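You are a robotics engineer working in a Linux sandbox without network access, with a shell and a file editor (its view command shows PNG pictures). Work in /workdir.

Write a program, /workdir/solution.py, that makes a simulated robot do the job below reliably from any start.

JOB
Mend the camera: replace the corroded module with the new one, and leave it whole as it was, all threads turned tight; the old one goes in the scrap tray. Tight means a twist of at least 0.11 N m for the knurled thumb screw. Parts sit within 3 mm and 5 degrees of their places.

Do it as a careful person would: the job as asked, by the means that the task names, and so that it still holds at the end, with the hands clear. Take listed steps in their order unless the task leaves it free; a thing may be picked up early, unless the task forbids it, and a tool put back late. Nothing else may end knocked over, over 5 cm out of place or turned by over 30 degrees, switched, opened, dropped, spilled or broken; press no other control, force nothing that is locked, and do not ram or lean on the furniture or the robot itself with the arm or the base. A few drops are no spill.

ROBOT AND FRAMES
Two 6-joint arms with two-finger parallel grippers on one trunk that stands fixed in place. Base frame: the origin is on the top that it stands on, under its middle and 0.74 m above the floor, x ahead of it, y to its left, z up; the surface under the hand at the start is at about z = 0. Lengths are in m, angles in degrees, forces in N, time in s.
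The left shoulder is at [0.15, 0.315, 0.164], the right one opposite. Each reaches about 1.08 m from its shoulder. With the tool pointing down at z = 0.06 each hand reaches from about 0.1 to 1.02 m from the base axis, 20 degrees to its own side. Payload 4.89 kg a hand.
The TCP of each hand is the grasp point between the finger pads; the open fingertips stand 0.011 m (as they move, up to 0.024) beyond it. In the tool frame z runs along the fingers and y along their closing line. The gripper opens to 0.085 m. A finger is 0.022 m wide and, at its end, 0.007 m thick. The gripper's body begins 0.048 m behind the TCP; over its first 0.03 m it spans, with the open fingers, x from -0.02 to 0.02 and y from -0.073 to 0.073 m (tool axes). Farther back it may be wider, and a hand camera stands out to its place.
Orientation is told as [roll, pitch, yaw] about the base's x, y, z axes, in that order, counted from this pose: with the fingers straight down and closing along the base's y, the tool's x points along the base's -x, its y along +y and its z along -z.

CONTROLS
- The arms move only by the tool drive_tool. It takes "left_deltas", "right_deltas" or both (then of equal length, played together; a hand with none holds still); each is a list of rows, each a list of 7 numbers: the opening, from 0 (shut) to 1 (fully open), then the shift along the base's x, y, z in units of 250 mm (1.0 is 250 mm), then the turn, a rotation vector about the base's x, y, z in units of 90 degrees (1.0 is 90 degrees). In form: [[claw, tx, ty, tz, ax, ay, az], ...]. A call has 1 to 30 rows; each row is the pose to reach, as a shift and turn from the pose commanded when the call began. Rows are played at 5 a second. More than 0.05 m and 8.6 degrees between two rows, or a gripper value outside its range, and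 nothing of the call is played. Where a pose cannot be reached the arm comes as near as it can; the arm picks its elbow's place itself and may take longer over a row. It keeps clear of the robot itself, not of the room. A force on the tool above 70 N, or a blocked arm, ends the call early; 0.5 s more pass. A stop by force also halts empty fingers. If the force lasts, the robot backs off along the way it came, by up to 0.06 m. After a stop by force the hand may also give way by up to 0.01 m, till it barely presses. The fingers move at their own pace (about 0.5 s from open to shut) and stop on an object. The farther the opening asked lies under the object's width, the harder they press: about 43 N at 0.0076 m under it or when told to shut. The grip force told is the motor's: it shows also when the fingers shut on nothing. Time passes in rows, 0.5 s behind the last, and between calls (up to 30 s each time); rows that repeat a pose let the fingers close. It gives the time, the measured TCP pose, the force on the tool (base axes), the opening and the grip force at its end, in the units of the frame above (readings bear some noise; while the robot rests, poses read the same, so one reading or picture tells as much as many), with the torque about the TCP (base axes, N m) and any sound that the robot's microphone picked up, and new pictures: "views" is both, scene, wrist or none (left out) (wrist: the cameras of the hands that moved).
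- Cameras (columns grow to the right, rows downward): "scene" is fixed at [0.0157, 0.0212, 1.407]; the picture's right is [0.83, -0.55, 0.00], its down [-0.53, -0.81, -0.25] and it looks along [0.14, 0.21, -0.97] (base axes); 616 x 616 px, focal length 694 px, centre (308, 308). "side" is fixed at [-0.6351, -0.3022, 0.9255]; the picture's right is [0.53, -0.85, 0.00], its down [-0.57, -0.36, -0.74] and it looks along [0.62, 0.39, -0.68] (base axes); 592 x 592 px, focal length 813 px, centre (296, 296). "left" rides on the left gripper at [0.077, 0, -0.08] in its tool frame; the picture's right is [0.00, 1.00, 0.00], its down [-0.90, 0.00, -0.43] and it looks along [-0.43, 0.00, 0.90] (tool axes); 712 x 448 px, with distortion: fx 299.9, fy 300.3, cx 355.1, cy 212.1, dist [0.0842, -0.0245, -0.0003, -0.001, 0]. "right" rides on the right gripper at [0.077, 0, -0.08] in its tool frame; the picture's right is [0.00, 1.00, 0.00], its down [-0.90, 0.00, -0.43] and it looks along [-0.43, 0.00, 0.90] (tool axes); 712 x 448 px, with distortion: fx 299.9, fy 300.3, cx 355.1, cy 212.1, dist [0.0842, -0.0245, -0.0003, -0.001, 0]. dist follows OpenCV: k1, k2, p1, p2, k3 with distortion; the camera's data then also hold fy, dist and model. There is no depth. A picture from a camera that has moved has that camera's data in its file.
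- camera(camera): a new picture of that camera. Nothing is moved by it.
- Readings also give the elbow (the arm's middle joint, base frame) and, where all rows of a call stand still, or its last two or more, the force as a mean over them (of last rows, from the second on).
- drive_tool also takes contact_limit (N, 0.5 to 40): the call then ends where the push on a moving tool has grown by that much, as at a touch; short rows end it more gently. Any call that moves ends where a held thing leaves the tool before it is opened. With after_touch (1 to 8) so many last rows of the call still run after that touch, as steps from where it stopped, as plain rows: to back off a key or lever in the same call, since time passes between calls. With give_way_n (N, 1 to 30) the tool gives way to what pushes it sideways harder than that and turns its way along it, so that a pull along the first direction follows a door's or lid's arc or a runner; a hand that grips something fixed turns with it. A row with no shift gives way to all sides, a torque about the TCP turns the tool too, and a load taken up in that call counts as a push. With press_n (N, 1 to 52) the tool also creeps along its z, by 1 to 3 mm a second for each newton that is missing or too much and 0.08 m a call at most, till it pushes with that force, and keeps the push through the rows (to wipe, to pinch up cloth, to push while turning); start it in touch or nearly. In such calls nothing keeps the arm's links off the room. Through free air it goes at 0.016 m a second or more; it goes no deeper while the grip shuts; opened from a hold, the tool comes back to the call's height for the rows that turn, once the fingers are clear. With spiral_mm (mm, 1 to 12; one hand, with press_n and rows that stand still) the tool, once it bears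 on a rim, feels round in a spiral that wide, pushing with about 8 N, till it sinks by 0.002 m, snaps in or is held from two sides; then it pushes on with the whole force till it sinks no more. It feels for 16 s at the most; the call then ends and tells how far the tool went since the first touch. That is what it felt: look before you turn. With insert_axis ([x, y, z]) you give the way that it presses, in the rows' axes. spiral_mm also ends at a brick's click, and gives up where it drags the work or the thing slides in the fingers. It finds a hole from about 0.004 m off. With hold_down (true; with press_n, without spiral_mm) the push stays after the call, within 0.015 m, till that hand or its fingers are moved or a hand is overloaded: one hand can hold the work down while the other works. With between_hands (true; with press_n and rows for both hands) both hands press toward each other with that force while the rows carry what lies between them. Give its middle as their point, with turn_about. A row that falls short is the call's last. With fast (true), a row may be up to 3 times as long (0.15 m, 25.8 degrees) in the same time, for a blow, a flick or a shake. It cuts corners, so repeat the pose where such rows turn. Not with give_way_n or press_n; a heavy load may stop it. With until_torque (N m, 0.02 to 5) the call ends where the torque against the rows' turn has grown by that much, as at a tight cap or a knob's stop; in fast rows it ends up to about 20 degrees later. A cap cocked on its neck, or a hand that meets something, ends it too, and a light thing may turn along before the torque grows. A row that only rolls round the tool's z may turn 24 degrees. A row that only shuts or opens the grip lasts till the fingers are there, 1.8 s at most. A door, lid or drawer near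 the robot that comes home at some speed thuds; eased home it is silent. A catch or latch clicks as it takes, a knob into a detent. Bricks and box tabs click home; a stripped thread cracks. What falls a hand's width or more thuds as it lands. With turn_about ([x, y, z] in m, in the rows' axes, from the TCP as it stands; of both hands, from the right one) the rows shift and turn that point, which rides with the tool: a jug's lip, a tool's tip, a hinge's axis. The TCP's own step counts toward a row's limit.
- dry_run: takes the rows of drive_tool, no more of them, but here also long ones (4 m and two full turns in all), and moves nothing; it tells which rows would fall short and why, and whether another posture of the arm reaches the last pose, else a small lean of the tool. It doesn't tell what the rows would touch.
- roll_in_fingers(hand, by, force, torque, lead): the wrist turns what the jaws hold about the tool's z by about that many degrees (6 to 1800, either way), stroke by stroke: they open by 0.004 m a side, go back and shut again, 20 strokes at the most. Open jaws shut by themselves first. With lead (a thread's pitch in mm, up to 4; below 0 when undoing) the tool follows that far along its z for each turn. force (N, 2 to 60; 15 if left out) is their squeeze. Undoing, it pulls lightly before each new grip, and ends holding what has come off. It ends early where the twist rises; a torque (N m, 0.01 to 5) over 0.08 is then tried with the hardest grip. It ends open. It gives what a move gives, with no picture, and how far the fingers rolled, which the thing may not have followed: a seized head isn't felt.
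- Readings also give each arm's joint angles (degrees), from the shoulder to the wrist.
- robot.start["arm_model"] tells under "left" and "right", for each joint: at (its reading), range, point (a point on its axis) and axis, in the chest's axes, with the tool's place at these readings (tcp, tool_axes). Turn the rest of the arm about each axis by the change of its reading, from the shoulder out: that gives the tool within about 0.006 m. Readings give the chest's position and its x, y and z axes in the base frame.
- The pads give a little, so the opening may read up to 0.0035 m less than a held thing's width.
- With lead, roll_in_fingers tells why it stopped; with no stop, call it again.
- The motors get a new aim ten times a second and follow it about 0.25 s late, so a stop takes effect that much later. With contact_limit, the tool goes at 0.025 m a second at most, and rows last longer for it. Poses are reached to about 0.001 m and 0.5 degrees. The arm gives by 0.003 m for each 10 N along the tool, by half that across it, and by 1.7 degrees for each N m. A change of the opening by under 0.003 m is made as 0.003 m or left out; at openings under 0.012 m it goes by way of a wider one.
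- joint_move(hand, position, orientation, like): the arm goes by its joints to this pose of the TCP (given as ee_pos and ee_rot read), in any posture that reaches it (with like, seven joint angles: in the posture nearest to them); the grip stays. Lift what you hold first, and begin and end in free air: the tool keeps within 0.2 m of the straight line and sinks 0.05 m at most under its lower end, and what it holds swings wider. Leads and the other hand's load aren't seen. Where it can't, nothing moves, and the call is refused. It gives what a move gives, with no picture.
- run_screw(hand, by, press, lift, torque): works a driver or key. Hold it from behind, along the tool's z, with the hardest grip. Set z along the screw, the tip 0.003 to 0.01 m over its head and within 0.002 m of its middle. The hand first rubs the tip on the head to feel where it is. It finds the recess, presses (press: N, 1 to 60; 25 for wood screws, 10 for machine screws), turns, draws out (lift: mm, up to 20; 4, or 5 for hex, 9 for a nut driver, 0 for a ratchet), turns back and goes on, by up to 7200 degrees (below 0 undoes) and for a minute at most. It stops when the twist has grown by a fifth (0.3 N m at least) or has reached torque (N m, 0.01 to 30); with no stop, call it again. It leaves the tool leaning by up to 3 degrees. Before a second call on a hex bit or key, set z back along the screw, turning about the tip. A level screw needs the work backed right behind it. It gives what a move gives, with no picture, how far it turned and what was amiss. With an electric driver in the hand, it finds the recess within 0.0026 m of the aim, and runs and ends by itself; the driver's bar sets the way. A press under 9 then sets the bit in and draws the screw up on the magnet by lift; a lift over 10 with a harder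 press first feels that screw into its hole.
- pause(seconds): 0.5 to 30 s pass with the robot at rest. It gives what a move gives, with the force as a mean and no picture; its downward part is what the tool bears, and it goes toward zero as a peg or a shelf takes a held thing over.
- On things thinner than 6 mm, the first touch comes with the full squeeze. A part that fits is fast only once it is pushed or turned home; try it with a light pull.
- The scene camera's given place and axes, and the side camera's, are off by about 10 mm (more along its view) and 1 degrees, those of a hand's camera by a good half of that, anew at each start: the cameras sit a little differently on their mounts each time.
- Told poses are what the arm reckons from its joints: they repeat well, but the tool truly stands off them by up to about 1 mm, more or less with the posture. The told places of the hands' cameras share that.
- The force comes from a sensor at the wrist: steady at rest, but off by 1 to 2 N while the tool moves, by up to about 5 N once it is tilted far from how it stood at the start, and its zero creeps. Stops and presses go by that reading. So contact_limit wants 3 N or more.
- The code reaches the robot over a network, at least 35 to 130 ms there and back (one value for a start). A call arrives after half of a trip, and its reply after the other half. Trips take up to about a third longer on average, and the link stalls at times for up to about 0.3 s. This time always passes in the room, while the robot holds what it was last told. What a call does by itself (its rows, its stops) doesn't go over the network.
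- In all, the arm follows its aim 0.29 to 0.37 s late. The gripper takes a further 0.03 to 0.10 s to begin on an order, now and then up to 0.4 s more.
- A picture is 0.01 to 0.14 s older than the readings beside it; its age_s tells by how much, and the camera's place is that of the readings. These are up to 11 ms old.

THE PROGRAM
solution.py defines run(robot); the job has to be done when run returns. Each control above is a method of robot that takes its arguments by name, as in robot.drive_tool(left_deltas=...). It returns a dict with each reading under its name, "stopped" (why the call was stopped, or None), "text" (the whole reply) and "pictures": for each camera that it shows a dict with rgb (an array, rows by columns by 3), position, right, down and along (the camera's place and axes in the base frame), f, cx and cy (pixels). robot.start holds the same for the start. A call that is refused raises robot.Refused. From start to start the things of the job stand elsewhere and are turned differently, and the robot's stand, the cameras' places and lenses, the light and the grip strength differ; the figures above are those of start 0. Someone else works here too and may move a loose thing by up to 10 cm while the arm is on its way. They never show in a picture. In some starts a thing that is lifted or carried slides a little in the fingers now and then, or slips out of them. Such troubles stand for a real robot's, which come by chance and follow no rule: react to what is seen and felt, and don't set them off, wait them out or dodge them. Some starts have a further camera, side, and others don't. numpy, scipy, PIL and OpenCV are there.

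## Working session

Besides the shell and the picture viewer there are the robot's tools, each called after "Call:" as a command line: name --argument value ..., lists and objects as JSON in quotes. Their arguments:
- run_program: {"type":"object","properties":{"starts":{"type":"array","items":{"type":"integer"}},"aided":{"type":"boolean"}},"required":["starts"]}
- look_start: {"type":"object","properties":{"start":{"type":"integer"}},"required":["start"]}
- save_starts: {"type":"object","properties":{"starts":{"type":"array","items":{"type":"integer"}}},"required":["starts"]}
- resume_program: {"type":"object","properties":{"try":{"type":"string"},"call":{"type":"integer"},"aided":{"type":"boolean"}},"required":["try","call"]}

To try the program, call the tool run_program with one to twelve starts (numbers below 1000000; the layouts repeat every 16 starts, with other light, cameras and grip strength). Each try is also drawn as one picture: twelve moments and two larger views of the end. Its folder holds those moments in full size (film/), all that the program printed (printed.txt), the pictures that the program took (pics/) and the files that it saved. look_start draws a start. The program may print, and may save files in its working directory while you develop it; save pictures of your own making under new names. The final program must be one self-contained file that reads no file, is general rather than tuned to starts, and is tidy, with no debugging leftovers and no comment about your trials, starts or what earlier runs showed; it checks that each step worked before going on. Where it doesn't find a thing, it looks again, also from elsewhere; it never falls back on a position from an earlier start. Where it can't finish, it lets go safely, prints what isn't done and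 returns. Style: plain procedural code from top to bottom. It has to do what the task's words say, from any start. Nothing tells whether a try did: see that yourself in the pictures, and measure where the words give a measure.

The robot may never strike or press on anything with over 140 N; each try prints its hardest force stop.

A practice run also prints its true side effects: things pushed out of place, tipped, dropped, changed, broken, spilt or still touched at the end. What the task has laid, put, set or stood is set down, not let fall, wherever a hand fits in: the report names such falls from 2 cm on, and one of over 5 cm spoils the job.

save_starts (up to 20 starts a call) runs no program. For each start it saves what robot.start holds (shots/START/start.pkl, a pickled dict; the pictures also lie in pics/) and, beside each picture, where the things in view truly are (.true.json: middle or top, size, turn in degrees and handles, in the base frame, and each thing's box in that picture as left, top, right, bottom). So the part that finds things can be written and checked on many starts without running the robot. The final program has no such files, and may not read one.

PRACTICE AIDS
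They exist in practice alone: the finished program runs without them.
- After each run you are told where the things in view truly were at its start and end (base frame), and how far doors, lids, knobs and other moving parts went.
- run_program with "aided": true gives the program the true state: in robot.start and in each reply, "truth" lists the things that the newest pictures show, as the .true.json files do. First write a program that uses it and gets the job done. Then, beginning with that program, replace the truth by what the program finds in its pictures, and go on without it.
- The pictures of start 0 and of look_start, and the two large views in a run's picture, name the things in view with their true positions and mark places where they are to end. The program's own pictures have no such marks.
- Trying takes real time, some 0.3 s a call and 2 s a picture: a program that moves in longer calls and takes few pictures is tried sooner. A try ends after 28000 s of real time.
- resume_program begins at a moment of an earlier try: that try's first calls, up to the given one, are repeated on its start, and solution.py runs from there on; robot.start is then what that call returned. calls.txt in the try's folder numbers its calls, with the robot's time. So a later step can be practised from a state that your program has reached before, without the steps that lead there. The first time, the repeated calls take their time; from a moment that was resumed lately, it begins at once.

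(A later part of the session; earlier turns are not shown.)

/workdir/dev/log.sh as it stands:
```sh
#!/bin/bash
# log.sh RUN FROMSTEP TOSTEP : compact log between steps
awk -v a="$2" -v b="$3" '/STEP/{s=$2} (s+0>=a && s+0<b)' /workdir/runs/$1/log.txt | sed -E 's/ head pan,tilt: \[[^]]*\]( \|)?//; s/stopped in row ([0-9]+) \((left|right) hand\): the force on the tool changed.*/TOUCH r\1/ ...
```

```bash
cd /workdir; dev/log.sh 019_start14 9 10 190
```

```text
  STEP 9 call 153
Done: scrap the old module
   c154 359 r look_again>look_at>go 18 [0.26,-0.3496,0.1845] [-0.3,0.1,-165.0] F [0.3,0.4,0.4] Tz 0.01 w 0.0851 
  c155 pic v019 right ['look_again','look_at']
  FIT new module like 0.76 [ 257.9 -350.8   15. ] z([0.915 0.403 0.   ]) y23.8 moved [-2.1 -0.4  0. ] [ 0.  -0.   0.5] err [-1.1 -0.8 -2. ] truth [0.259,-0.35,0.017] yaw 115.0 tilt 90
  PLAN ('new module','seat') right lean 180 w 0.013 table board xy [284. -98.  21.] 2.7s
   c156 364 r bring>go 7 [0.3088,-0.3285,0.0853] [0.2,-29.9,-156.5] F [-1.6,2.2,-2.0] Tz 0.21 w 0.0244 
  c157 pic v020 right ['attempt','bring']
  FIT new module like 0.63 [ 254.9 -352.2   15. ] z([0.918 0.396 0.   ]) y23.3 moved [-3.  -1.4  0. ] [-0.   0.  -0.4] err [-4.1 -2.2 -2. ] truth [0.259,-0.35,0.017] yaw 115.0 tilt 90
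  FIT new module like 0.65 [ 237.4 -251.1   15. ] z([ 0.974 -0.227  0.   ]) y76.9 moved [1.2 0.1 0. ] [-0.   0.  -0.2] err [-21.6  98.9  -2. ] truth [0.259,-0.35,0.017] yaw 115.0 tilt 90
  FIT new module like 0.63 [ 254.7 -352.    15. ] z([0.923 0.385 0.   ]) y22.6 moved [-0.2 -0.4  0. ] [-0.   0.   3.4] err [-4.3 -2.  -2. ] truth [0.259,-0.35,0.017] yaw 115.0 tilt 90
  FIT new module like 0.44 [ 215.6 -345.6   15. ] z([ 0.23  -0.973  0.   ]) y-76.7 moved [-2.6 -2.3  0. ] [0.  0.  0.4] err [-43.4   4.4  -2. ] truth [0.259,-0.35,0.017] yaw 115.0 tilt 90
   c158 366 r bring>pick>straight 3 [0.2887,-0.3375,0.052] [0.1,-30.0,-157.6] F [-0.8,2.4,-2.9] Tz 0.21 w 0.0244 
   c159 369 r bring>pick>straight 9 [0.2789,-0.3422,0.0331] [0.1,-30.0,-157.6] F [-1.4,1.0,-2.0] Tz 0.13 w 0.0244 
   c160 370 r bring>pick>set_fingers 3 [0.2789,-0.3422,0.0331] [0.1,-30.0,-157.6] F [-1.1,1.3,-1.9] Tz 0.15 w 0.0135 
   c161 372 r pick>shift 8 [0.2787,-0.3421,0.0465] [0.1,-29.9,-157.6] F [-1.2,2.0,-3.1] Tz 0.17 w 0.0135 
   c162 374 r bring>pick>straight 5 [0.2791,-0.3421,0.1153] [0.1,-30.0,-157.6] F [-1.0,1.9,-2.8] Tz 0.17 w 0.0135 
   c163 380 r bring>go 26 [0.3208,-0.5223,0.129] [-0.1,60.0,-90.4] F [1.7,-2.3,1.8] Tz 0.17 w 0.0135 
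  c164 pic v021 right ['bring','check_hold']
  FIT new module like 0.54 [ 327.5 -508.1   99.4] z([-0.016  0.007  1.   ]) y82.4 moved [ 6.6 -3.9 -3.5] [-0.4 -1.  -7.3] err [ 6.5 -1.1 -4.6] truth [0.321,-0.507,0.104] yaw -95.0 tilt 1
   c165 384 r lower>shift 15 [0.3209,-0.5223,0.0634] [-0.2,59.9,-90.5] F [1.3,-2.9,2.6] Tz 0.13 w 0.0135 
   c166 387 r lower>shift 13 [0.3211,-0.5224,0.0466] [-0.1,59.9,-90.4] F [2.1,-2.2,2.7] Tz 0.2 w 0.0135 TOUCH r11
   c167 388 r set_down>release>set_fingers 3 [0.3211,-0.5224,0.0466] [-0.1,59.9,-90.4] F [1.6,-2.2,1.8] Tz 0.17 w 0.0211 
   c168 390 r set_down>release>straight 4 [0.3211,-0.5737,0.0772] [-0.2,59.9,-90.4] F [0.3,-2.4,2.2] Tz -0.02 w 0.0211 
  c169 pic v022 right ['attempt','bring']
  FIT new module like 0.85 [ 322.2 -507.5   21. ] z([0. 0. 1.]) y85.2 moved [ 1.  -3.1  0. ] [ 0.   0.  -4.8] err [ 1.2 -1.5 -0. ] truth [0.321,-0.506,0.021] yaw -95.0 tilt 0
   c170 394 r look_again>look_at>go 18 [0.3206,-0.5044,0.1904] [0.0,0.1,-14.8] F [-0.1,0.0,0.0] Tz 0.01 w 0.0851 
  c171 pic v023 right ['look_again','look_at']
  FIT new module like 0.87 [ 321.9 -507.    21. ] z([0. 0. 1.]) y84.9 moved [ 0.7 -2.7  0. ] [ 0.   0.  -5.1] err [ 0.9 -1.  -0. ] truth [0.321,-0.506,0.021] yaw -95.0 tilt 0
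  PLAN ('new module','seat') right lean 7 w 0.03 seat board xy [ 0. -0. 45.] 0.2s
   c172 396 r bring>go 5 [0.33,-0.5076,0.0972] [0.0,6.8,-5.1] F [-0.2,0.1,-0.5] Tz 0.01 w 0.0413 
  c173 pic v024 right ['attempt','bring']
  FIT new module like 0.84 [ 322.  -506.7   21. ] z([0. 0. 1.]) y85.2 moved [0.1 0.3 0. ] [0.  0.  0.3] err [ 1.  -0.7 -0. ] truth [0.321,-0.506,0.021] yaw -95.0 tilt 0
   c174 398 r bring>pick>straight 3 [0.3259,-0.5071,0.0595] [0.0,6.8,-4.6] F [-0.3,0.7,-0.2] Tz 0.02 w 0.0413 
   c175 400 r bring>pick>straight 9 [0.3229,-0.5072,0.0376] [0.0,6.8,-4.6] F [-0.9,0.2,-0.5] Tz 0.02 w 0.0413 
   c176 403 r bring>pick>set_fingers 3 [0.3229,-0.5072,0.0376] [0.0,6.8,-4.6] F [-1.1,0.3,-0.6] Tz 0.02 w 0.03 
   c177 405 r pick>shift 8 [0.3235,-0.5076,0.0517] [0.0,6.8,-4.6] F [-0.3,0.5,-1.8] Tz -0.02 w 0.03 
   c178 407 r bring>pick>straight 5 [0.3229,-0.5071,0.1184] [0.2,7.0,-4.6] F [-1.0,0.5,-1.2] Tz 0.01 w 0.0215 stopped in row 5: the held thing left the tool
Mishap: the new module slipped out of the fingers
   c179 408 r recover>set_fingers 3 [0.323,-0.5071,0.1184] [0.2,7.1,-4.6] F [-1.1,0.4,-1.2] Tz 0.0 w 0.0297 
   c180 409 r recover>shift 2 [0.3231,-0.5071,0.1248] [0.2,7.0,-4.6] F [-0.6,0.1,-1.2] Tz -0.01 w 0.0297 
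  c181 pic v025 scene ['look_again','search']
  FIT new module like 0.55 [ 47.1 -43.2  15. ] z([0.657 0.754 0.   ]) y138.9 moved [0.8 1.  0. ] [0. 0. 5.] err [-265.9  420.8   -5. ] truth [0.313,-0.464,0.02] yaw -109.0 tilt 27
  FIT new module like 0.60 [ 247.5 -282.1   21. ] z([0. 0. 1.]) y46.3 moved [-1.7  0.2  0. ] [0.  0.  3.4] err [-65.5 181.9   1. ] truth [0.313,-0.464,0.02] yaw -109.0 tilt 27
  FIT new module like 0.39 [ 291.1 -380.2   15. ] z([ 0.735 -0.678  0.   ]) y-42.7 moved [-4.9  0.5  0. ] [  0.    0.  -10.9] err [-21.9  83.8  -5. ] truth [0.313,-0.464,0.02] yaw -109.0 til
  FIT new module like 0.39 [ 555.4 -131.4   15. ] z([-0.475 -0.88   0.   ]) y-28.4 moved [-1.2  1.7  0. ] [ 0.   0.  -1.3] err [242.4 332.6  -5. ] truth [0.313,-0.464,0.02] yaw -109.0 tilt 2
   c182 412 r search>look_at>go 5 [0.323,-0.5067,0.2402] [-0.1,-0.1,0.1] F [-0.9,1.0,-0.8] Tz 0.02 w 0.0851 
  c183 pic v026 right ['search','look_at']
  FIT new module like 0.72 [ 314.1 -464.7   21. ] z([0. 0. 1.]) y-108.2 moved [1.5 0.3 0. ] [ 0.   0.  -1.5] err [ 1.1 -0.7  1. ] truth [0.313,-0.464,0.02] yaw -109.0 tilt 27
   c184 414 r look_again>look_at>go 4 [0.3139,-0.4644,0.1909] [-0.1,0.0,0.1] F [-0.3,0.0,-0.6] Tz 0.02 w 0.0851 
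  c185 pic v027 right ['look_again','look_at']
  FIT new module like 0.74 [ 313.4 -463.8   21. ] z([0. 0. 1.]) y-108.6 moved [-0.7  0.9  0. ] [ 0.   0.  -0.4] err [0.4 0.2 1. ] truth [0.313,-0.464,0.02] yaw -109.0 tilt 27
  PLAN ('new module','seat') right lean 7 w 0.03 seat board xy [ 0. -0. 45.] 0.2s
   c186 416 r bring>go 5 [0.3212,-0.467,0.097] [-0.1,7.3,-18.8] F [-0.7,0.8,-0.2] Tz 0.01 w 0.0413 
  c187 pic v028 right ['attempt','bring']
  FIT new module like 0.71 [ 313.5 -465.3   21. ] z([0. 0. 1.]) y-109.1 moved [ 0.1 -1.5  0. ] [ 0.   0.  -0.5] err [ 0.5 -1.3  1. ] truth [0.313,-0.464,0.02] yaw -109.0 tilt 27
   c188 417 r bring>pick>straight 3 [0.317,-0.4669,0.0591] [0.2,6.9,-19.3] F [0.5,0.9,-0.2] Tz 0.02 w 0.0413 
   c189 420 r bring>pick>straight 9 [0.3146,-0.4656,0.0381] [0.2,6.9,-19.3] F [0.6,0.4,-1.0] Tz 0.03 w 0.0413 
   c190 422 r bring>pick>set_fingers 3 [0.3146,-0.4656,0.0382] [0.2,6.9,-19.3] F [-0.5,1.4,2.5] Tz 0.03 w 0.03 
   c191 424 r pick>shift 8 [0.3145,-0.4658,0.0518] [0.2,6.9,-19.3] F [-0.4,0.8,-1.6] Tz 0.01 w 0.03 
   c192 426 r bring>pick>straight 5 [0.3141,-0.4654,0.1199] [0.2,6.9,-19.3] F [-0.9,0.8,-1.2] Tz 0.01 w 0.03 
   c193 430 r bring>go 15 [0.1905,-0.2343,0.1197] [-0.1,6.9,45.2] F [-0.8,0.6,-0.2] Tz 0.03 w 0.03 
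  c194 pic v029 right ['bring','check_hold']
  FIT new module like 0.64 [ 186.3 -240.9   94.7] z([-0.073  0.067  0.995]) y-47.4 moved [-3.3 -5.8 -7.8] [-3.7 -4.1 -2.6] err [-2.7 -4.9  6.7] truth [0.189,-0.236,0.088] yaw -45.0 tilt 35
   c195 433 r lower>shift 10 [0.1912,-0.2343,0.0821] [-0.1,6.9,45.2] F [-1.0,0.8,-0.8] Tz 0.02 w 0.03 TOUCH r10
   c196 434 r lower>shift 13 [0.1915,-0.234,0.0802] [-0.1,6.9,45.2] F [-1.4,1.4,-0.5] Tz 0.06 w 0.03 TOUCH r4
   c197 435 r lower>shift 12 [0.1916,-0.234,0.0801] [-0.1,6.9,45.2] F [-1.0,0.7,-0.6] Tz 0.04 w 0.03 TOUCH r4
   c198 449 r bring>put_in_seat>feel_round 3 [0.1902,-0.2325,0.0763] [-1.2,6.7,45.8] F [0.7,0.1,-0.2] Tz 0.04 w 0.03 went: [-0.0012,0.0017,-0.004] | stopped in row 3: it sank and bears again
Mishap: the new module does not go into its seat
   c199 451 r recover>shift 4 [0.1896,-0.2327,0.1202] [-0.9,6.7,45.8] F [-0.2,0.2,-1.3] Tz 0.0 w 0.03 
   c200 453 r recover>go 9 [0.1818,-0.0031,0.1194] [0.1,6.7,70.8] F [-0.4,0.1,-0.3] Tz 0.02 w 0.03 
   c201 457 r lower>shift 15 [0.1822,-0.0033,0.0548] [0.1,6.8,70.7] F [-0.4,0.8,0.3] Tz 0.04 w 0.03 
   c202 459 r lower>shift 13 [0.1821,-0.0033,0.0484] [0.1,6.8,70.8] F [-0.6,1.2,0.6] Tz 0.04 w 0.03 TOUCH r6
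   c203 460 r lower>shift 8 [0.1821,-0.0032,0.0479] [0.1,6.8,70.7] F [-1.0,0.7,-1.5] Tz 0.04 w 0.03 TOUCH r4
   c204 462 r set_down>release>set_fingers 3 [0.1821,-0.0031,0.048] [0.1,6.8,70.7] F [-0.7,0.5,-1.0] Tz 0.04 w 0.0389 
   c205 463 r set_down>release>straight 4 [0.1843,0.0031,0.1077] [0.1,6.8,70.7] F [-0.8,0.4,-0.4] Tz 0.01 w 0.0389 
   c206 465 r look_again>look_at>go 4 [0.1812,-0.0046,0.191] [-0.1,0.2,60.3] F [-0.8,0.1,-0.4] Tz -0.01 w 0.0851 
  c207 pic v030 right ['look_again','look_at']
  FIT new module like 0.88 [181.6  -6.8  21. ] z([0. 0. 1.]) y-19.0 moved [-0.1 -2.5  0. ] [0.  0.  0.1] err [ 0.6 -0.8 -0. ] truth [0.181,-0.006,0.021] yaw -19.0 tilt 0
  PLAN ('new module','seat') right lean 7 w 0.03 seat board xy [ 0. -0. 45.] 0.2s
   c208 467 r bring>go 5 [0.1844,0.0009,0.0971] [-0.1,7.3,71.0] F [-0.2,0.5,-0.5] Tz 0.01 w 0.0409 
  c209 pic v031 right ['attempt','bring']
  FIT new module like 0.85 [181.4  -6.5  21. ] z([0. 0. 1.]) y-19.1 moved [-0.2  0.3  0. ] [ 0.   0.  -0.1] err [ 0.4 -0.5 -0. ] truth [0.181,-0.006,0.021] yaw -19.0 tilt 0
   c210 468 r bring>pick>straight 3 [0.1829,-0.0031,0.0595] [0.2,6.7,71.0] F [-0.4,0.8,-0.2] Tz 0.03 w 0.0409 
   c211 471 r bring>pick>straight 9 [0.1823,-0.0048,0.0371] [0.2,6.7,71.0] F [-1.0,0.7,0.1] Tz 0.04 w 0.0409 
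   c212 472 r bring>pick>set_fingers 3 [0.1823,-0.0049,0.0371] [0.2,6.7,71.0] F [-0.7,0.1,0.5] Tz 0.03 w 0.03 
   c213 475 r pick>shift 8 [0.1822,-0.0048,0.0513] [0.2,6.7,71.0] F [-0.9,0.8,-0.7] Tz 0.02 w 0.03 
   c214 476 r bring>pick>straight 5 [0.1817,-0.0053,0.1199] [0.2,6.7,71.0] F [-0.5,0.1,-1.5] Tz 0.03 w 0.03 
   c215 479 r bring>go 9 [0.1911,-0.2331,0.1189] [-0.1,7.1,45.0] F [-1.3,0.2,-0.3] Tz 0.04 w 0.03 
  c216 pic v032 right ['bring','check_hold']
  FIT new module like 0.93 [ 190.7 -234.5  104.4] z([-0.038 -0.055  0.998]) y-44.8 moved [ 0.9 -0.   1.6] [ 3.3 -2.2  0.2] err [ 0.7 -0.5  1.4] truth [0.19,-0.234,0.103] yaw -45.0 tilt 1
   c217 482 r lower>shift 10 [0.191,-0.2333,0.074] [-0.1,7.1,45.0] F [-0.7,0.7,-0.2] Tz 0.03 w 0.03 
   c218 484 r lower>shift 11 [0.1906,-0.2336,0.0667] [-0.1,7.1,45.0] F [-0.6,0.3,-0.4] Tz 0.03 w 0.03 TOUCH r6
   c219 485 r lower>shift 6 [0.1905,-0.2338,0.0658] [-0.1,7.1,45.0] F [-0.5,-0.4,0.1] Tz 0.02 w 0.03 TOUCH r4
   c220 488 r plug_in>shift 18 [0.1907,-0.2336,0.0607] [-0.1,7.4,45.0] F [-1.2,-0.3,0.2] Tz 0.01 w 0.03 heard: snap | TOUCH r11
   c221 489 r plug_in>shift 2 [0.1905,-0.2338,0.0607] [-0.1,6.9,45.0] F [-0.5,0.4,-3.2] Tz 0.02 w 0.03 
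   c222 491 r put_in_seat>release>set_fingers 3 [0.1914,-0.2333,0.0615] [-0.1,6.9,45.0] F [-0.9,0.3,0.3] Tz 0.03 w 0.0389 
   c223 492 r put_in_seat>release>straight 5 [0.1965,-0.2281,0.1211] [-0.1,6.9,45.0] F [-0.6,0.5,-1.5] Tz 0.0 w 0.0389 
  c224 pic v033 right ['attempt','bring']
  FIT new module like 0.90 [ 190.5 -235.4   45. ] z([0. 0. 1.]) y-45.3 moved [ 1.1 -0.4  0. ] [ 0.   0.  -0.4] err [ 0.5 -0.4  0. ] truth [0.19,-0.235,0.045] yaw -45.0 tilt 1
```

```bash
cd /workdir; dev/log.sh 019_start0 9 15 185 | grep -v "pick>straight\|pic v" | head -150
```

```text
  STEP 9 call 153
Done: scrap the old module
   c154 356 l look_again>look_at>go 13 [0.1225,0.2266,0.1743] [20.1,-0.2,15.0] F [0.2,-1.3,-1.9] Tz -0.01 w 0.0853 
  FIT new module like 0.84 [107.4 281.7  15. ] z([ 0.332 -0.943  0.   ]) y-70.6 moved [ 0.4 -0.8  0. ] [-0.  -0.   1.3] err [ 0.4 -0.3  0. ] truth [0.107,0.282,0.015] yaw -72.0 tilt 90
  PLAN ('new module','seat') left lean 65 w 0.03 table board xy [ 154. -131.   21.] 0.9s
   c156 361 l bring>go 17 [0.1183,0.25,0.0836] [0.1,-25.0,109.5] F [0.8,-1.3,-1.2] Tz 0.04 w 0.041 
  FIT new module like 0.72 [107.7 281.6  15. ] z([ 0.289 -0.957  0.   ]) y-73.2 moved [ 0.3 -0.1  0. ] [-0.  -0.  -2.6] err [ 0.7 -0.4  0. ] truth [0.107,0.282,0.015] yaw -72.0 tilt 90
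   c160 367 l bring>pick>set_fingers 3 [0.1097,0.273,0.0294] [0.2,-25.1,106.7] F [0.4,-1.2,-1.0] Tz 0.04 w 0.0299 
   c161 369 l pick>shift 8 [0.1094,0.2732,0.0431] [0.2,-25.1,106.7] F [0.3,-1.0,-2.1] Tz -0.02 w 0.0299 
   c163 376 l bring>go 20 [-0.0009,0.202,0.1093] [39.1,40.4,16.8] F [0.4,-2.8,-1.4] Tz -0.24 w 0.0299 
   c164 378 l bring>go 7 [-0.0347,0.176,0.1119] [-0.6,65.2,-30.2] F [0.8,-3.8,-1.5] Tz -0.37 w 0.0299 
  FIT new module like 0.86 [-46.5 183.7 101.7] z([-0.043  0.007  0.999]) y150.1 moved [ 0.7  0.6 -1.5] [-0.3 -2.7 -0.2] err [ 0.5  0.7 -1.3] truth [-0.047,0.183,0.103] yaw -30.0 tilt 1
   c166 382 l lower>shift 15 [-0.0344,0.1757,0.0459] [-0.5,65.1,-30.2] F [1.0,-3.4,-1.3] Tz -0.31 w 0.0299 
   c167 385 l lower>shift 13 [-0.0347,0.1755,0.03] [-0.4,65.2,-30.2] F [0.7,-3.6,-0.7] Tz -0.34 w 0.0299 TOUCH r11
   c168 386 l set_down>release>set_fingers 3 [-0.0347,0.1755,0.03] [-0.4,65.2,-30.2] F [0.9,-3.5,-1.1] Tz -0.31 w 0.0389 
   c169 388 l set_down>release>straight 5 [0.0131,0.149,0.0553] [-0.5,65.1,-30.2] F [0.4,-3.4,-1.5] Tz -0.38 w 0.0389 
  FIT new module like 0.83 [-46.3 184.   21. ] z([0. 0. 1.]) y149.7 moved [0.9 1.3 0. ] [ 0.   0.  -0.3] err [ 0.7  1.  -0. ] truth [-0.047,0.183,0.021] yaw -30.0 tilt 0
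   c171 393 l look_again>look_at>go 19 [-0.0475,0.1832,0.1912] [0.1,0.0,-44.9] F [0.2,-0.4,-0.8] Tz -0.01 w 0.085 
  FIT new module like 0.85 [-47.  183.2  21. ] z([0. 0. 1.]) y150.8 moved [0.2 0.6 0. ] [0.  0.  0.8] err [-0.   0.2 -0. ] truth [-0.047,0.183,0.021] yaw -30.0 tilt 0
  PLAN ('new module','seat') left lean 7 w 0.03 seat board xy [ 0.  0. 45.] 0.2s
   c173 398 l bring>go 20 [-0.0511,0.1756,0.097] [0.4,-7.1,60.6] F [0.4,-0.4,-0.7] Tz 0.02 w 0.0418 
  FIT new module like 0.82 [-47.1 183.7  21. ] z([0. 0. 1.]) y150.8 moved [-0.1  0.4  0. ] [0. 0. 0.] err [-0.1  0.7 -0. ] truth [-0.047,0.183,0.021] yaw -30.0 tilt 0
   c177 403 l bring>pick>set_fingers 3 [-0.0479,0.1825,0.0373] [-0.1,-7.1,60.6] F [0.2,-0.3,-0.3] Tz 0.01 w 0.0299 
   c178 406 l pick>shift 8 [-0.0474,0.183,0.0512] [-0.1,-7.1,60.6] F [0.3,-0.1,-1.7] Tz -0.01 w 0.0299 
   c180 412 l bring>go 21 [0.1552,0.1983,0.1191] [-0.3,-7.0,135.2] F [-0.3,-0.8,-0.9] Tz -0.01 w 0.0299 
  FIT new module like 0.90 [154.2 200.1 103. ] z([ 0.006 -0.05   0.999]) y-135.8 moved [-0.1  0.8  0.2] [ 2.6  0.6 -0.9] err [-0.8  1.1 -0. ] truth [0.155,0.199,0.103] yaw 45.0 tilt 0
   c182 415 l lower>shift 10 [0.1556,0.1984,0.074] [0.2,-7.0,135.2] F [0.5,-0.6,-0.9] Tz 0.01 w 0.0299 
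   c183 417 l lower>shift 11 [0.1555,0.1989,0.068] [0.2,-7.2,135.1] F [-2.5,2.2,-1.5] Tz 0.01 w 0.0299 TOUCH r5
   c184 418 l lower>shift 6 [0.1551,0.199,0.066] [0.2,-7.1,135.1] F [-1.7,1.0,-2.4] Tz 0.0 w 0.0299 TOUCH r4
   c185 420 l lower>shift 5 [0.1552,0.1989,0.066] [0.1,-7.3,135.1] F [-1.4,1.0,-0.4] Tz 0.0 w 0.0299 TOUCH r3
   c186 422 l plug_in>shift 18 [0.1552,0.1988,0.0612] [-0.1,-7.5,135.2] F [-1.2,1.1,0.6] Tz 0.01 w 0.0299 heard: snap | TOUCH r10
   c187 423 l plug_in>shift 2 [0.1551,0.1988,0.0612] [-0.2,-7.4,135.2] F [0.6,4.2,-5.9] Tz 0.02 w 0.0299 
   c188 425 l put_in_seat>release>set_fingers 3 [0.1551,0.1989,0.0612] [-0.1,-7.3,135.2] F [0.2,0.0,-0.6] Tz 0.02 w 0.0382 
   c189 427 l put_in_seat>release>straight 4 [0.1603,0.1925,0.1226] [-0.2,-7.0,135.2] F [0.0,-0.3,-0.7] Tz -0.02 w 0.0382 
  FIT new module like 0.91 [154.6 200.4  45. ] z([0. 0. 1.]) y-134.6 moved [0.2 0.9 0. ] [0.  0.  0.2] err [0.6 1.4 0. ] truth [0.154,0.199,0.045] yaw 45.0 tilt 1
  STEP 10 call 190
Done: fit the new module
   c191 429 l look_again>look_at>go 7 [0.1537,0.0421,0.1705] [0.3,0.0,105.3] F [0.3,0.5,-0.7] Tz 0.0 w 0.0853 
  FIT ring like 0.98 [152.3  44.3   0. ] z([0. 0. 1.]) y-179.8 moved [-0.7  1.6  0. ] [0. 0. 0.] err [0.3 1.3 0. ] truth [0.152,0.043,0.005] yaw -180.0 tilt 0
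  PLAN ('ring','seat') left lean 0 w 0.038 seat board xy [ 0.  0. 48.] 0.2s
   c193 432 l bring>go 6 [0.1518,0.0443,0.0847] [0.1,0.0,75.0] F [0.2,-0.2,-0.3] Tz 0.01 w 0.0493 
  FIT ring like 0.97 [152.8  44.    0. ] z([0. 0. 1.]) y-179.8 moved [ 0.5 -0.3  0. ] [0. 0. 0.] err [0.8 1.  0. ] truth [0.152,0.043,0.005] yaw -180.0 tilt 0
   c197 438 l bring>pick>set_fingers 3 [0.1526,0.044,0.0252] [-0.3,0.1,75.0] F [0.5,0.2,-0.4] Tz 0.0 w 0.0367 
   c198 440 l pick>shift 8 [0.1526,0.0439,0.0385] [-0.3,0.1,75.0] F [-0.1,0.3,-0.8] Tz -0.02 w 0.0367 
   c200 444 l bring>go 9 [0.154,0.1993,0.107] [-0.6,0.3,120.1] F [0.1,0.0,-0.8] Tz 0.01 w 0.0367 
  FIT ring like 0.98 [154.5 198.9  82.8] z([-0.004 -0.004  1.   ]) y-134.7 moved [ 0.2 -0.4  1. ] [ 0.3  0.1 -0. ] err [0.5 0.9 0.8] truth [0.154,0.198,0.087] yaw -135.0 tilt 0
   c202 446 l lower>shift 4 [0.1543,0.1995,0.0955] [-0.5,0.3,120.0] F [-0.1,0.0,-0.2] Tz 0.01 w 0.0367 
   c203 448 l lower>shift 15 [0.1548,0.1996,0.0889] [-0.5,0.3,120.0] F [0.0,0.3,-0.6] Tz 0.01 w 0.0367 TOUCH r5
   c204 451 l lower>shift 11 [0.1542,0.1999,0.0732] [-0.4,0.0,120.0] F [-0.2,0.0,-0.7] Tz 0.02 w 0.0367 TOUCH r11
   c205 452 l put_in_seat>release>set_fingers 3 [0.1542,0.1999,0.0731] [-0.4,0.0,120.0] F [0.0,0.2,-0.3] Tz 0.01 w 0.0446 
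   c206 454 l put_in_seat>release>straight 5 [0.1544,0.1997,0.1329] [-0.4,0.0,120.0] F [-0.5,0.5,-0.9] Tz -0.01 w 0.0446 
  FIT ring like 0.99 [154.4 200.3  48. ] z([0. 0. 1.]) y-134.8 moved [0.1 0.8 0. ] [0. 0. 0.] err [-0.6  1.3  0. ] truth [0.155,0.199,0.053] yaw -135.0 tilt 0
  STEP 11 call 207
Done: fit the ring
   c208 456 l look_again>look_at>go 7 [0.273,0.1024,0.1702] [0.2,0.3,134.8] F [-0.8,0.3,-0.1] Tz 0.01 w 0.085 
  FIT shroud like 0.72 [273.6 105.3   0. ] z([0. 0. 1.]) y-179.8 moved [0.6 2.6 0. ] [0. 0. 0.] err [1.6 2.3 0. ] truth [0.272,0.103,0.018] yaw 180.0 tilt 0
  PLAN ('shroud','seat') left lean 0 w 0.05 seat board xy [ 0.  0. 28.] 0.2s
   c210 459 l bring>go 9 [0.2734,0.1052,0.0926] [0.1,-0.2,90.1] F [-0.2,0.2,-0.3] Tz 0.0 w 0.0655 
  FIT shroud like 0.50 [272.  114.9   0. ] z([0. 0. 1.]) y-179.8 moved [-1.6  9.6  0. ] [0. 0. 0.] err [ 0.  11.9  0. ] truth [0.272,0.103,0.018] yaw 180.0 tilt 0
  FIT shroud like 0.50 [272.  114.9   0. ] z([0. 0. 1.]) y-4.3 moved [-1.2  0.9  0. ] [0. 0. 0.] err [ 0.  11.9 -0. ] truth [0.272,0.103,0.018] yaw 180.0 tilt 0
   c213 462 l search>look_at>go 6 [0.273,0.1058,0.2394] [0.0,-0.1,105.3] F [-0.1,0.6,-0.5] Tz -0.02 w 0.0853 
  FIT shroud like 0.68 [272.4 107.1   0. ] z([0. 0. 1.]) y23.3 moved [ 1.7 -0.9  0. ] [0. 0. 0.] err [0.4 4.1 0. ] truth [0.272,0.103,0.018] yaw 180.0 tilt 0
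   c215 464 l look_again>look_at>go 4 [0.2726,0.1071,0.1702] [-0.2,0.1,104.8] F [-0.2,0.0,0.3] Tz 0.01 w 0.0853 
  FIT shroud like 0.68 [272.5 104.    0. ] z([0. 0. 1.]) y173.3 moved [ 0.1 -3.1  0. ] [0. 0. 0.] err [0.5 1.  0. ] truth [0.272,0.103,0.018] yaw 180.0 tilt 0
  PLAN ('shroud','seat') left lean 0 w 0.05 seat board xy [ 0.  0. 28.] 0.2s
   c217 466 l bring>go 5 [0.2724,0.1034,0.0923] [0.0,-0.2,83.4] F [0.2,0.3,0.3] Tz 0.01 w 0.0662 
  FIT shroud like 0.55 [273.7 115.2   0. ] z([0. 0. 1.]) y173.3 moved [ 1.2 11.2  0. ] [0. 0. 0.] err [ 1.7 12.2  0. ] truth [0.272,0.103,0.018] yaw 180.0 tilt 0
  FIT shroud like 0.55 [273.7 115.2   0. ] z([0. 0. 1.]) y15.8 moved [-1.2 -0.7  0. ] [0. 0. 0.] err [ 1.7 12.2  0. ] truth [0.272,0.103,0.018] yaw 180.0 tilt 0
   c219 468 l look_again>look_at>go 4 [0.2737,0.1155,0.1698] [-0.2,0.1,89.9] F [-0.1,0.2,-0.7] Tz -0.03 w 0.0853 
  FIT shroud like 0.51 [271.5 113.5   0. ] z([0. 0. 1.]) y165.8 moved [-2.1 -1.7  0. ] [0. 0. 0.] err [-0.5 10.5  0. ] truth [0.272,0.103,0.018] yaw 180.0 tilt 0
  FIT shroud like 0.50 [271.6 113.6   0. ] z([0. 0. 1.]) y-12.2 moved [-0.6  3.6  0. ] [0. 0. 0.] err [-0.4 10.6 -0. ] truth [0.272,0.103,0.018] yaw 180.0 tilt 0
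  FIT shroud like 0.77 [277.5 111.6   0. ] z([0. 0. 1.]) y6.1 moved [1.2 0.4 0. ] [0. 0. 0.] err [ 5.5  8.6 -0. ] truth [0.272,0.103,0.018] yaw 180.0 tilt 0
   c222 469 l search>look_at>go 3 [0.2736,0.1155,0.2404] [-0.2,0.1,89.9] F [0.1,0.1,-0.9] Tz -0.02 w 0.0853 
  FIT shroud like 0.56 [275.3 104.    0. ] z([0. 0. 1.]) y1.8 moved [ 2.5 -1.5  0. ] [0. 0. 0.] err [3.3 1.  0. ] truth [0.272,0.103,0.018] yaw 180.0 tilt 0
   c224 472 l look_again>look_at>go 7 [0.2759,0.1041,0.1694] [0.4,0.1,120.2] F [-0.5,0.4,0.1] Tz 0.01 w 0.0853 
  FIT shroud like 0.74 [272.6 104.    0. ] z([0. 0. 1.]) y-178.2 moved [-2.7 -0.   0. ] [0. 0. 0.] err [0.6 1.  0. ] truth [0.272,0.103,0.018] yaw 180.0 tilt 0
  PLAN ('shroud','seat') left lean 0 w 0.05 seat board xy [ 0.  0. 28.] 0.2s
   c226 474 l bring>go 6 [0.2721,0.1039,0.0925] [0.1,-0.1,92.0] F [-0.4,-0.2,0.2] Tz 0.02 w 0.0662 
  FIT shroud like 0.52 [271.7 115.1   0. ] z([0. 0. 1.]) y-178.2 moved [-0.9 11.1  0. ] [0. 0. 0.] err [-0.3 12.1  0. ] truth [0.272,0.103,0.018] yaw 180.0 tilt 0
  FIT shroud like 0.52 [271.7 115.1   0. ] z([0. 0. 1.]) y14.3 moved [-1.5  0.9  0. ] [0. 0. 0.] err [-0.3 12.1  0. ] truth [0.272,0.103,0.018] yaw 180.0 tilt 0
   c229 476 l search>look_at>go 6 [0.2725,0.1038,0.2405] [0.1,0.0,104.6] F [0.1,0.1,-0.4] Tz -0.01 w 0.0853 
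  FIT shroud like 0.61 [273.6 108.3   0. ] z([0. 0. 1.]) y-5.7 moved [ 2.9 -0.6  0. ] [0. 0. 0.] err [ 1.6  5.3 -0. ] truth [0.272,0.103,0.018] yaw 180.0 tilt 0
   c231 478 l look_again>look_at>go 3 [0.2738,0.1089,0.1697] [0.1,0.0,105.1] F [-0.1,0.3,0.2] Tz 0.0 w 0.0853 
  FIT shroud like 0.64 [272.3 109.3   0. ] z([0. 0. 1.]) y174.3 moved [-1.3  1.   0. ] [0. 0. 0.] err [ 0.3  6.3 -0. ] truth [0.272,0.103,0.018] yaw 180.0 tilt 0
  FIT shroud like 0.64 [272.4 109.3   0. ] z([0. 0. 1.]) y-7.2 moved [1.1 0.2 0. ] [0. 0. 0.] err [0.4 6.3 0. ] truth [0.272,0.103,0.018] yaw 180.0 tilt 0
  PLAN ('shroud','seat') left lean 0 w 0.05 seat board xy [ 0.  0. 28.] 0.2s
   c233 480 l bring>go 5 [0.2726,0.1094,0.0923] [0.0,0.0,84.4] F [-0.2,-0.1,0.0] Tz 0.0 w 0.0662 
  FIT shroud like 0.48 [273.3 114.1   0. ] z([0. 0. 1.]) y174.3 moved [1.  4.9 0. ] [0. 0. 0.] err [ 1.3 11.1 -0. ] truth [0.272,0.103,0.018] yaw 180.0 tilt 0
  FIT shroud like 0.48 [273.3 114.1   0. ] z([0. 0. 1.]) y-5.7 moved [-1.8 -1.2  0. ] [0. 0. 0.] err [ 1.3 11.1  0. ] truth [0.272,0.103,0.018] yaw 180.0 tilt 0
   c236 482 l search>look_at>go 6 [0.2721,0.1087,0.2402] [-0.6,0.0,105.1] F [-0.2,0.2,-0.5] Tz -0.02 w 0.0853 
  FIT shroud like 0.51 [275.2 103.8   0. ] z([0. 0. 1.]) y17.5 moved [ 2.5 -1.6  0. ] [0. 0. 0.] err [ 3.2  0.8 -0. ] truth [0.272,0.103,0.018] yaw 180.0 tilt 0
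   c238 484 l search>look_at>go 3 [0.2325,0.1219,0.2389] [0.3,0.0,105.0] F [0.1,0.3,-0.2] Tz 0.0 w 0.0853 
  FIT shroud like 0.57 [271.1 107.6   0. ] z([0. 0. 1.]) y8.6 moved [-1.3  2.5  0. ] [0. 0. 0.] err [-0.9  4.6  0. ] truth [0.272,0.103,0.018] yaw 180.0 tilt 0
   c240 486 l look_again>look_at>go 4 [0.2711,0.1077,0.1705] [-0.3,-0.2,119.8] F [-0.3,0.2,-0.5] Tz 0.01 w 0.0853 
  FIT shroud like 0.76 [272.6 103.9   0. ] z([0. 0. 1.]) y-171.4 moved [ 1.5 -3.7  0. ] [0. 0. 0.] err [0.6 0.9 0. ] truth [0.272,0.103,0.018] yaw 180.0 tilt 0
  PLAN ('shroud','seat') left lean 0 w 0.05 seat board xy [ 0.  0. 28.] 0.3s
   c242 488 l bring>go 5 [0.2725,0.1036,0.092] [0.0,0.0,98.6] F [-0.3,0.3,0.2] Tz 0.01 w 0.0662 
  FIT shroud like 0.49 [272.9 113.    0. ] z([0. 0. 1.]) y-171.4 moved [0.3 9.1 0. ] [0. 0. 0.] err [ 0.9 10.   0. ] truth [0.272,0.103,0.018] yaw 180.0 tilt 0
  FIT shroud like 0.47 [273.  113.3   0. ] z([0. 0. 1.]) y1.4 moved [0.4 1.8 0. ] [0. 0. 0.] err [ 1.  10.3  0. ] truth [0.272,0.103,0.018] yaw 180.0 tilt 0
   c245 490 l search>look_at>go 6 [0.272,0.1044,0.2401] [0.0,0.2,120.0] F [-0.2,0.5,-0.5] Tz -0.02 w 0.0853 
  FIT shroud like 0.63 [274.2 105.7   0. ] z([0. 0. 1.]) y-26.5 moved [2.4 0.  0. ] [0. 0. 0.] err [ 2.2  2.7 -0. ] truth [0.272,0.103,0.018] yaw 180.0 tilt 0
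   c247 492 l look_again>look_at>go 3 [0.2746,0.1054,0.1701] [0.1,0.1,119.9] F [-0.1,0.3,-0.1] Tz 0.01 w 0.0853 
  FIT shroud like 0.74 [272.6 103.7   0. ] z([0. 0. 1.]) y-176.5 moved [-1.7 -2.   0. ] [0. 0. 0.] err [ 0.6  0.7 -0. ] truth [0.272,0.103,0.018] yaw 180.0 tilt 0
  PLAN ('shroud','seat') left lean 0 w 0.05 seat board xy [ 0.  0. 28.] 0.2s
   c249 494 l bring>go 6 [0.2731,0.1032,0.0923] [0.2,-0.3,93.7] F [-0.3,0.3,0.0] Tz 0.01 w 0.0659 
  FIT shroud like 0.54 [274.  113.5   0. ] z([0. 0. 1.]) y-176.5 moved [1.4 9.8 0. ] [0. 0. 0.] err [ 2.  10.5 -0. ] truth [0.272,0.103,0.018] yaw 180.0 tilt 0
  FIT shroud like 0.53 [274.1 113.5   0. ] z([0. 0. 1.]) y11.8 moved [0.9 0.8 0. ] [0. 0. 0.] err [ 2.1 10.5 -0. ] truth [0.272,0.103,0.018] yaw 180.0 tilt 0
Mishap: the shroud could not be taken
   c251 496 l recover>set_fingers 3 [0.273,0.1032,0.0924] [0.2,-0.2,93.7] F [0.0,0.2,-0.2] Tz 0.01 w 0.0742 
   c252 497 l recover>shift 3 [0.273,0.1035,0.1251] [0.0,-0.1,93.7] F [-0.4,0.5,-0.3] Tz -0.02 w 0.0745 
   c254 499 l search>look_at>go 5 [0.2724,0.104,0.2399] [0.1,0.0,105.2] F [0.3,0.5,-0.5] Tz -0.03 w 0.0853 
  FIT shroud like 0.70 [272.4 106.3   0. ] z([0. 0. 1.]) y0.4 moved [ 1.5 -1.5  0. ] [0. 0. 0.] err [0.4 3.3 0. ] truth [0.272,0.103,0.018] yaw 180.0 tilt 0
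   c256 501 l look_again>look_at>go 4 [0.2726,0.106,0.1698] [0.1,0.0,105.1] F [-0.2,0.5,-0.1] Tz 0.0 w 0.0853 
  FIT shroud like 0.65 [272.4 109.7   0. ] z([0. 0. 1.]) y-179.6 moved [-0.   3.4  0. ] [0. 0. 0.] err [0.4 6.7 0. ] truth [0.272,0.103,0.018] yaw 180.0 tilt 0
  PLAN ('shroud','seat') left lean 0 w 0.05 seat board xy [ 0.  0. 28.] 0.2s
   c258 503 l bring>go 4 [0.2727,0.1098,0.0921] [-0.1,0.0,90.0] F [-0.1,0.2,-0.1] Tz 0.0 w 0.0659 
  FIT shroud like 0.48 [272.4 114.1   0. ] z([0. 0. 1.]) y-179.6 moved [-0.1  4.4  0. ] [0. 0. 0.] err [ 0.4 11.1  0. ] truth [0.272,0.103,0.018] yaw 180.0 tilt 0
  FIT shroud like 0.47 [272.3 114.1   0. ] z([0. 0. 1.]) y19.3 moved [-1.6 -1.2  0. ] [0. 0. 0.] err [ 0.3 11.1 -0. ] truth [0.272,0.103,0.018] yaw 180.0 tilt 0
   c261 506 l search>look_at>go 6 [0.2722,0.1096,0.2401] [0.1,-0.1,105.0] F [0.2,0.0,-0.1] Tz -0.02 w 0.0853 
  FIT shroud like 0.69 [273.3 104.9   0. ] z([0. 0. 1.]) y0.7 moved [ 0.5 -0.5  0. ] [0. 0. 0.] err [1.3 1.9 0. ] truth [0.272,0.103,0.018] yaw 180.0 tilt 0
   c263 507 l look_again>look_at>go 3 [0.2731,0.1056,0.1698] [-0.2,0.2,104.9] F [0.0,0.3,-0.4] Tz 0.02 w 0.0853 
  FIT shroud like 0.71 [272.5 103.8   0. ] z([0. 0. 1.]) y-179.3 moved [-0.9 -1.1  0. ] [0. 0. 0.] err [0.5 0.8 0. ] truth [0.272,0.103,0.018] yaw 180.0 tilt 0
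  PLAN ('shroud','seat') left lean 0 w 0.05 seat board xy [ 0.  0. 28.] 0.2s
   c265 509 l bring>go 4 [0.2727,0.1034,0.0925] [0.1,-0.2,90.9] F [-0.3,0.4,-0.5] Tz 0.0 w 0.0659 
  FIT shroud like 0.57 [274.4 113.3   0. ] z([0. 0. 1.]) y-179.3 moved [2.  9.5 0. ] [0. 0. 0.] err [ 2.4 10.3  0. ] truth [0.272,0.103,0.018] yaw 180.0 tilt 0
  FIT shroud like 0.50 [272.  115.2   0. ] z([0. 0. 1.]) y-1.1 moved [-1.6  1.   0. ] [0. 0. 0.] err [-0.  12.2  0. ] truth [0.272,0.103,0.018] yaw 180.0 tilt 0
   c267 511 l look_again>look_at>go 4 [0.2744,0.1135,0.1695] [0.0,0.1,105.1] F [0.1,0.2,-1.0] Tz -0.03 w 0.0853 
  FIT shroud like 0.68 [272.5 108.4   0. ] z([0. 0. 1.]) y-179.3 moved [-2.  -4.9  0. ] [0. 0. 0.] err [0.5 5.4 0. ] truth [0.272,0.103,0.018] yaw 180.0 tilt 0
  PLAN ('shroud','seat') left lean 0 w 0.05 seat board xy [ 0.  0. 28.] 0.2s
   c269 513 l bring>go 4 [0.2728,0.1083,0.0924] [-0.2,0.2,90.8] F [0.0,0.2,-0.2] Tz 0.01 w 0.0659 
  FIT shroud like 0.46 [271.9 114.3   0. ] z([0. 0. 1.]) y-179.3 moved [-0.6  5.8  0. ] [0. 0. 0.] err [-0.1 11.3  0. ] truth [0.272,0.103,0.018] yaw 180.0 tilt 0
  FIT shroud like 0.46 [271.9 114.3   0. ] z([0. 0. 1.]) y1.8 moved [-1.3 -0.5  0. ] [0. 0. 0.] err [-0.1 11.3  0. ] truth [0.272,0.103,0.018] yaw 180.0 tilt 0
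   c272 516 l search>look_at>go 6 [0.2723,0.108,0.2399] [0.3,-0.2,104.6] F [0.1,0.0,-0.6] Tz -0.01 w 0.0853 
  FIT shroud like 0.68 [272.8 107.6   0. ] z([0. 0. 1.]) y16.8 moved [ 1.7 -0.1  0. ] [0. 0. 0.] err [ 0.8  4.6 -0. ] truth [0.272,0.103,0.018] yaw 180.0 tilt 0
   c274 517 l look_again>look_at>go 4 [0.2724,0.1079,0.17] [-0.1,0.2,105.1] F [0.0,0.5,-0.3] Tz 0.01 w 0.0853 
  FIT shroud like 0.70 [272.7 103.9   0. ] z([0. 0. 1.]) y166.8 moved [-0.1 -3.7  0. ] [0. 0. 0.] err [0.7 0.9 0. ] truth [0.272,0.103,0.018] yaw 180.0 tilt 0
  PLAN ('shroud','seat') left lean 0 w 0.05 seat board xy [ 0.  0. 28.] 0.2s
   c276 520 l bring>go 6 [0.2732,0.1032,0.0921] [0.2,-0.1,76.9] F [-0.2,0.2,-0.3] Tz 0.01 w 0.0659 
  FIT shroud like 0.31 [276.5 121.5   0. ] z([0. 0. 1.]) y166.8 moved [ 3.8 17.6  0. ] [0. 0. 0.] err [ 4.5 18.5  0. ] truth [0.272,0.103,0.018] yaw 180.0 tilt 0
  FIT shroud like 0.52 [274.6 115.1   0. ] z([0. 0. 1.]) y28.6 moved [-1.3 -2.1  0. ] [0. 0. 0.] err [ 2.6 12.1 -0. ] truth [0.272,0.103,0.018] yaw 180.0 tilt 0
   c279 522 l search>look_at>go 6 [0.2726,0.1045,0.2406] [0.0,0.0,90.1] F [0.5,0.2,-0.7] Tz -0.02 w 0.0853 
  FIT shroud like 0.66 [272.6 104.2   0. ] z([0. 0. 1.]) y-2.5 moved [-0.5 -2.3  0. ] [0. 0. 0.] err [0.6 1.2 0. ] truth [0.272,0.103,0.018] yaw 180.0 tilt 0
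   c281 524 l look_again>look_at>go 3 [0.2722,0.1045,0.1703] [0.0,0.0,90.1] F [-0.2,0.4,0.0] Tz 0.0 w 0.0853 
  FIT shroud like 0.65 [272.8 103.9   0. ] z([0. 0. 1.]) y177.5 moved [ 0.2 -0.4  0. ] [0. 0. 0.] err [0.8 0.9 0. ] truth [0.272,0.103,0.018] yaw 180.0 tilt 0
  PLAN ('shroud','seat') left lean 0 w 0.05 seat board xy [ 0.  0. 28.] 0.2s
   c283 526 l bring>go 4 [0.2729,0.1042,0.0921] [-0.2,0.1,87.6] F [-0.3,-0.1,-0.4] Tz 0.02 w 0.0659 
  FIT shroud like 0.53 [272.7 115.2   0. ] z([0. 0. 1.]) y177.5 moved [-0.  11.4  0. ] [0. 0. 0.] err [ 0.7 12.2  0. ] truth [0.272,0.103,0.018] yaw 180.0 tilt 0
  FIT shroud like 0.53 [272.7 115.2   0. ] z([0. 0. 1.]) y30.1 moved [-1.2  1.5  0. ] [0. 0. 0.] err [ 0.7 12.2  0. ] truth [0.272,0.103,0.018] yaw 180.0 tilt 0
   c286 528 l search>look_at>go 6 [0.2726,0.1033,0.2393] [0.1,0.0,105.0] F [-0.1,0.4,-0.8] Tz -0.01 w 0.0853 
  FIT shroud like 0.71 [271.7 107.2   0. ] z([0. 0. 1.]) y-5.0 moved [ 0.9 -1.   0. ] [0. 0. 0.] err [-0.3  4.2 -0. ] truth [0.272,0.103,0.018] yaw 180.0 tilt 0
```

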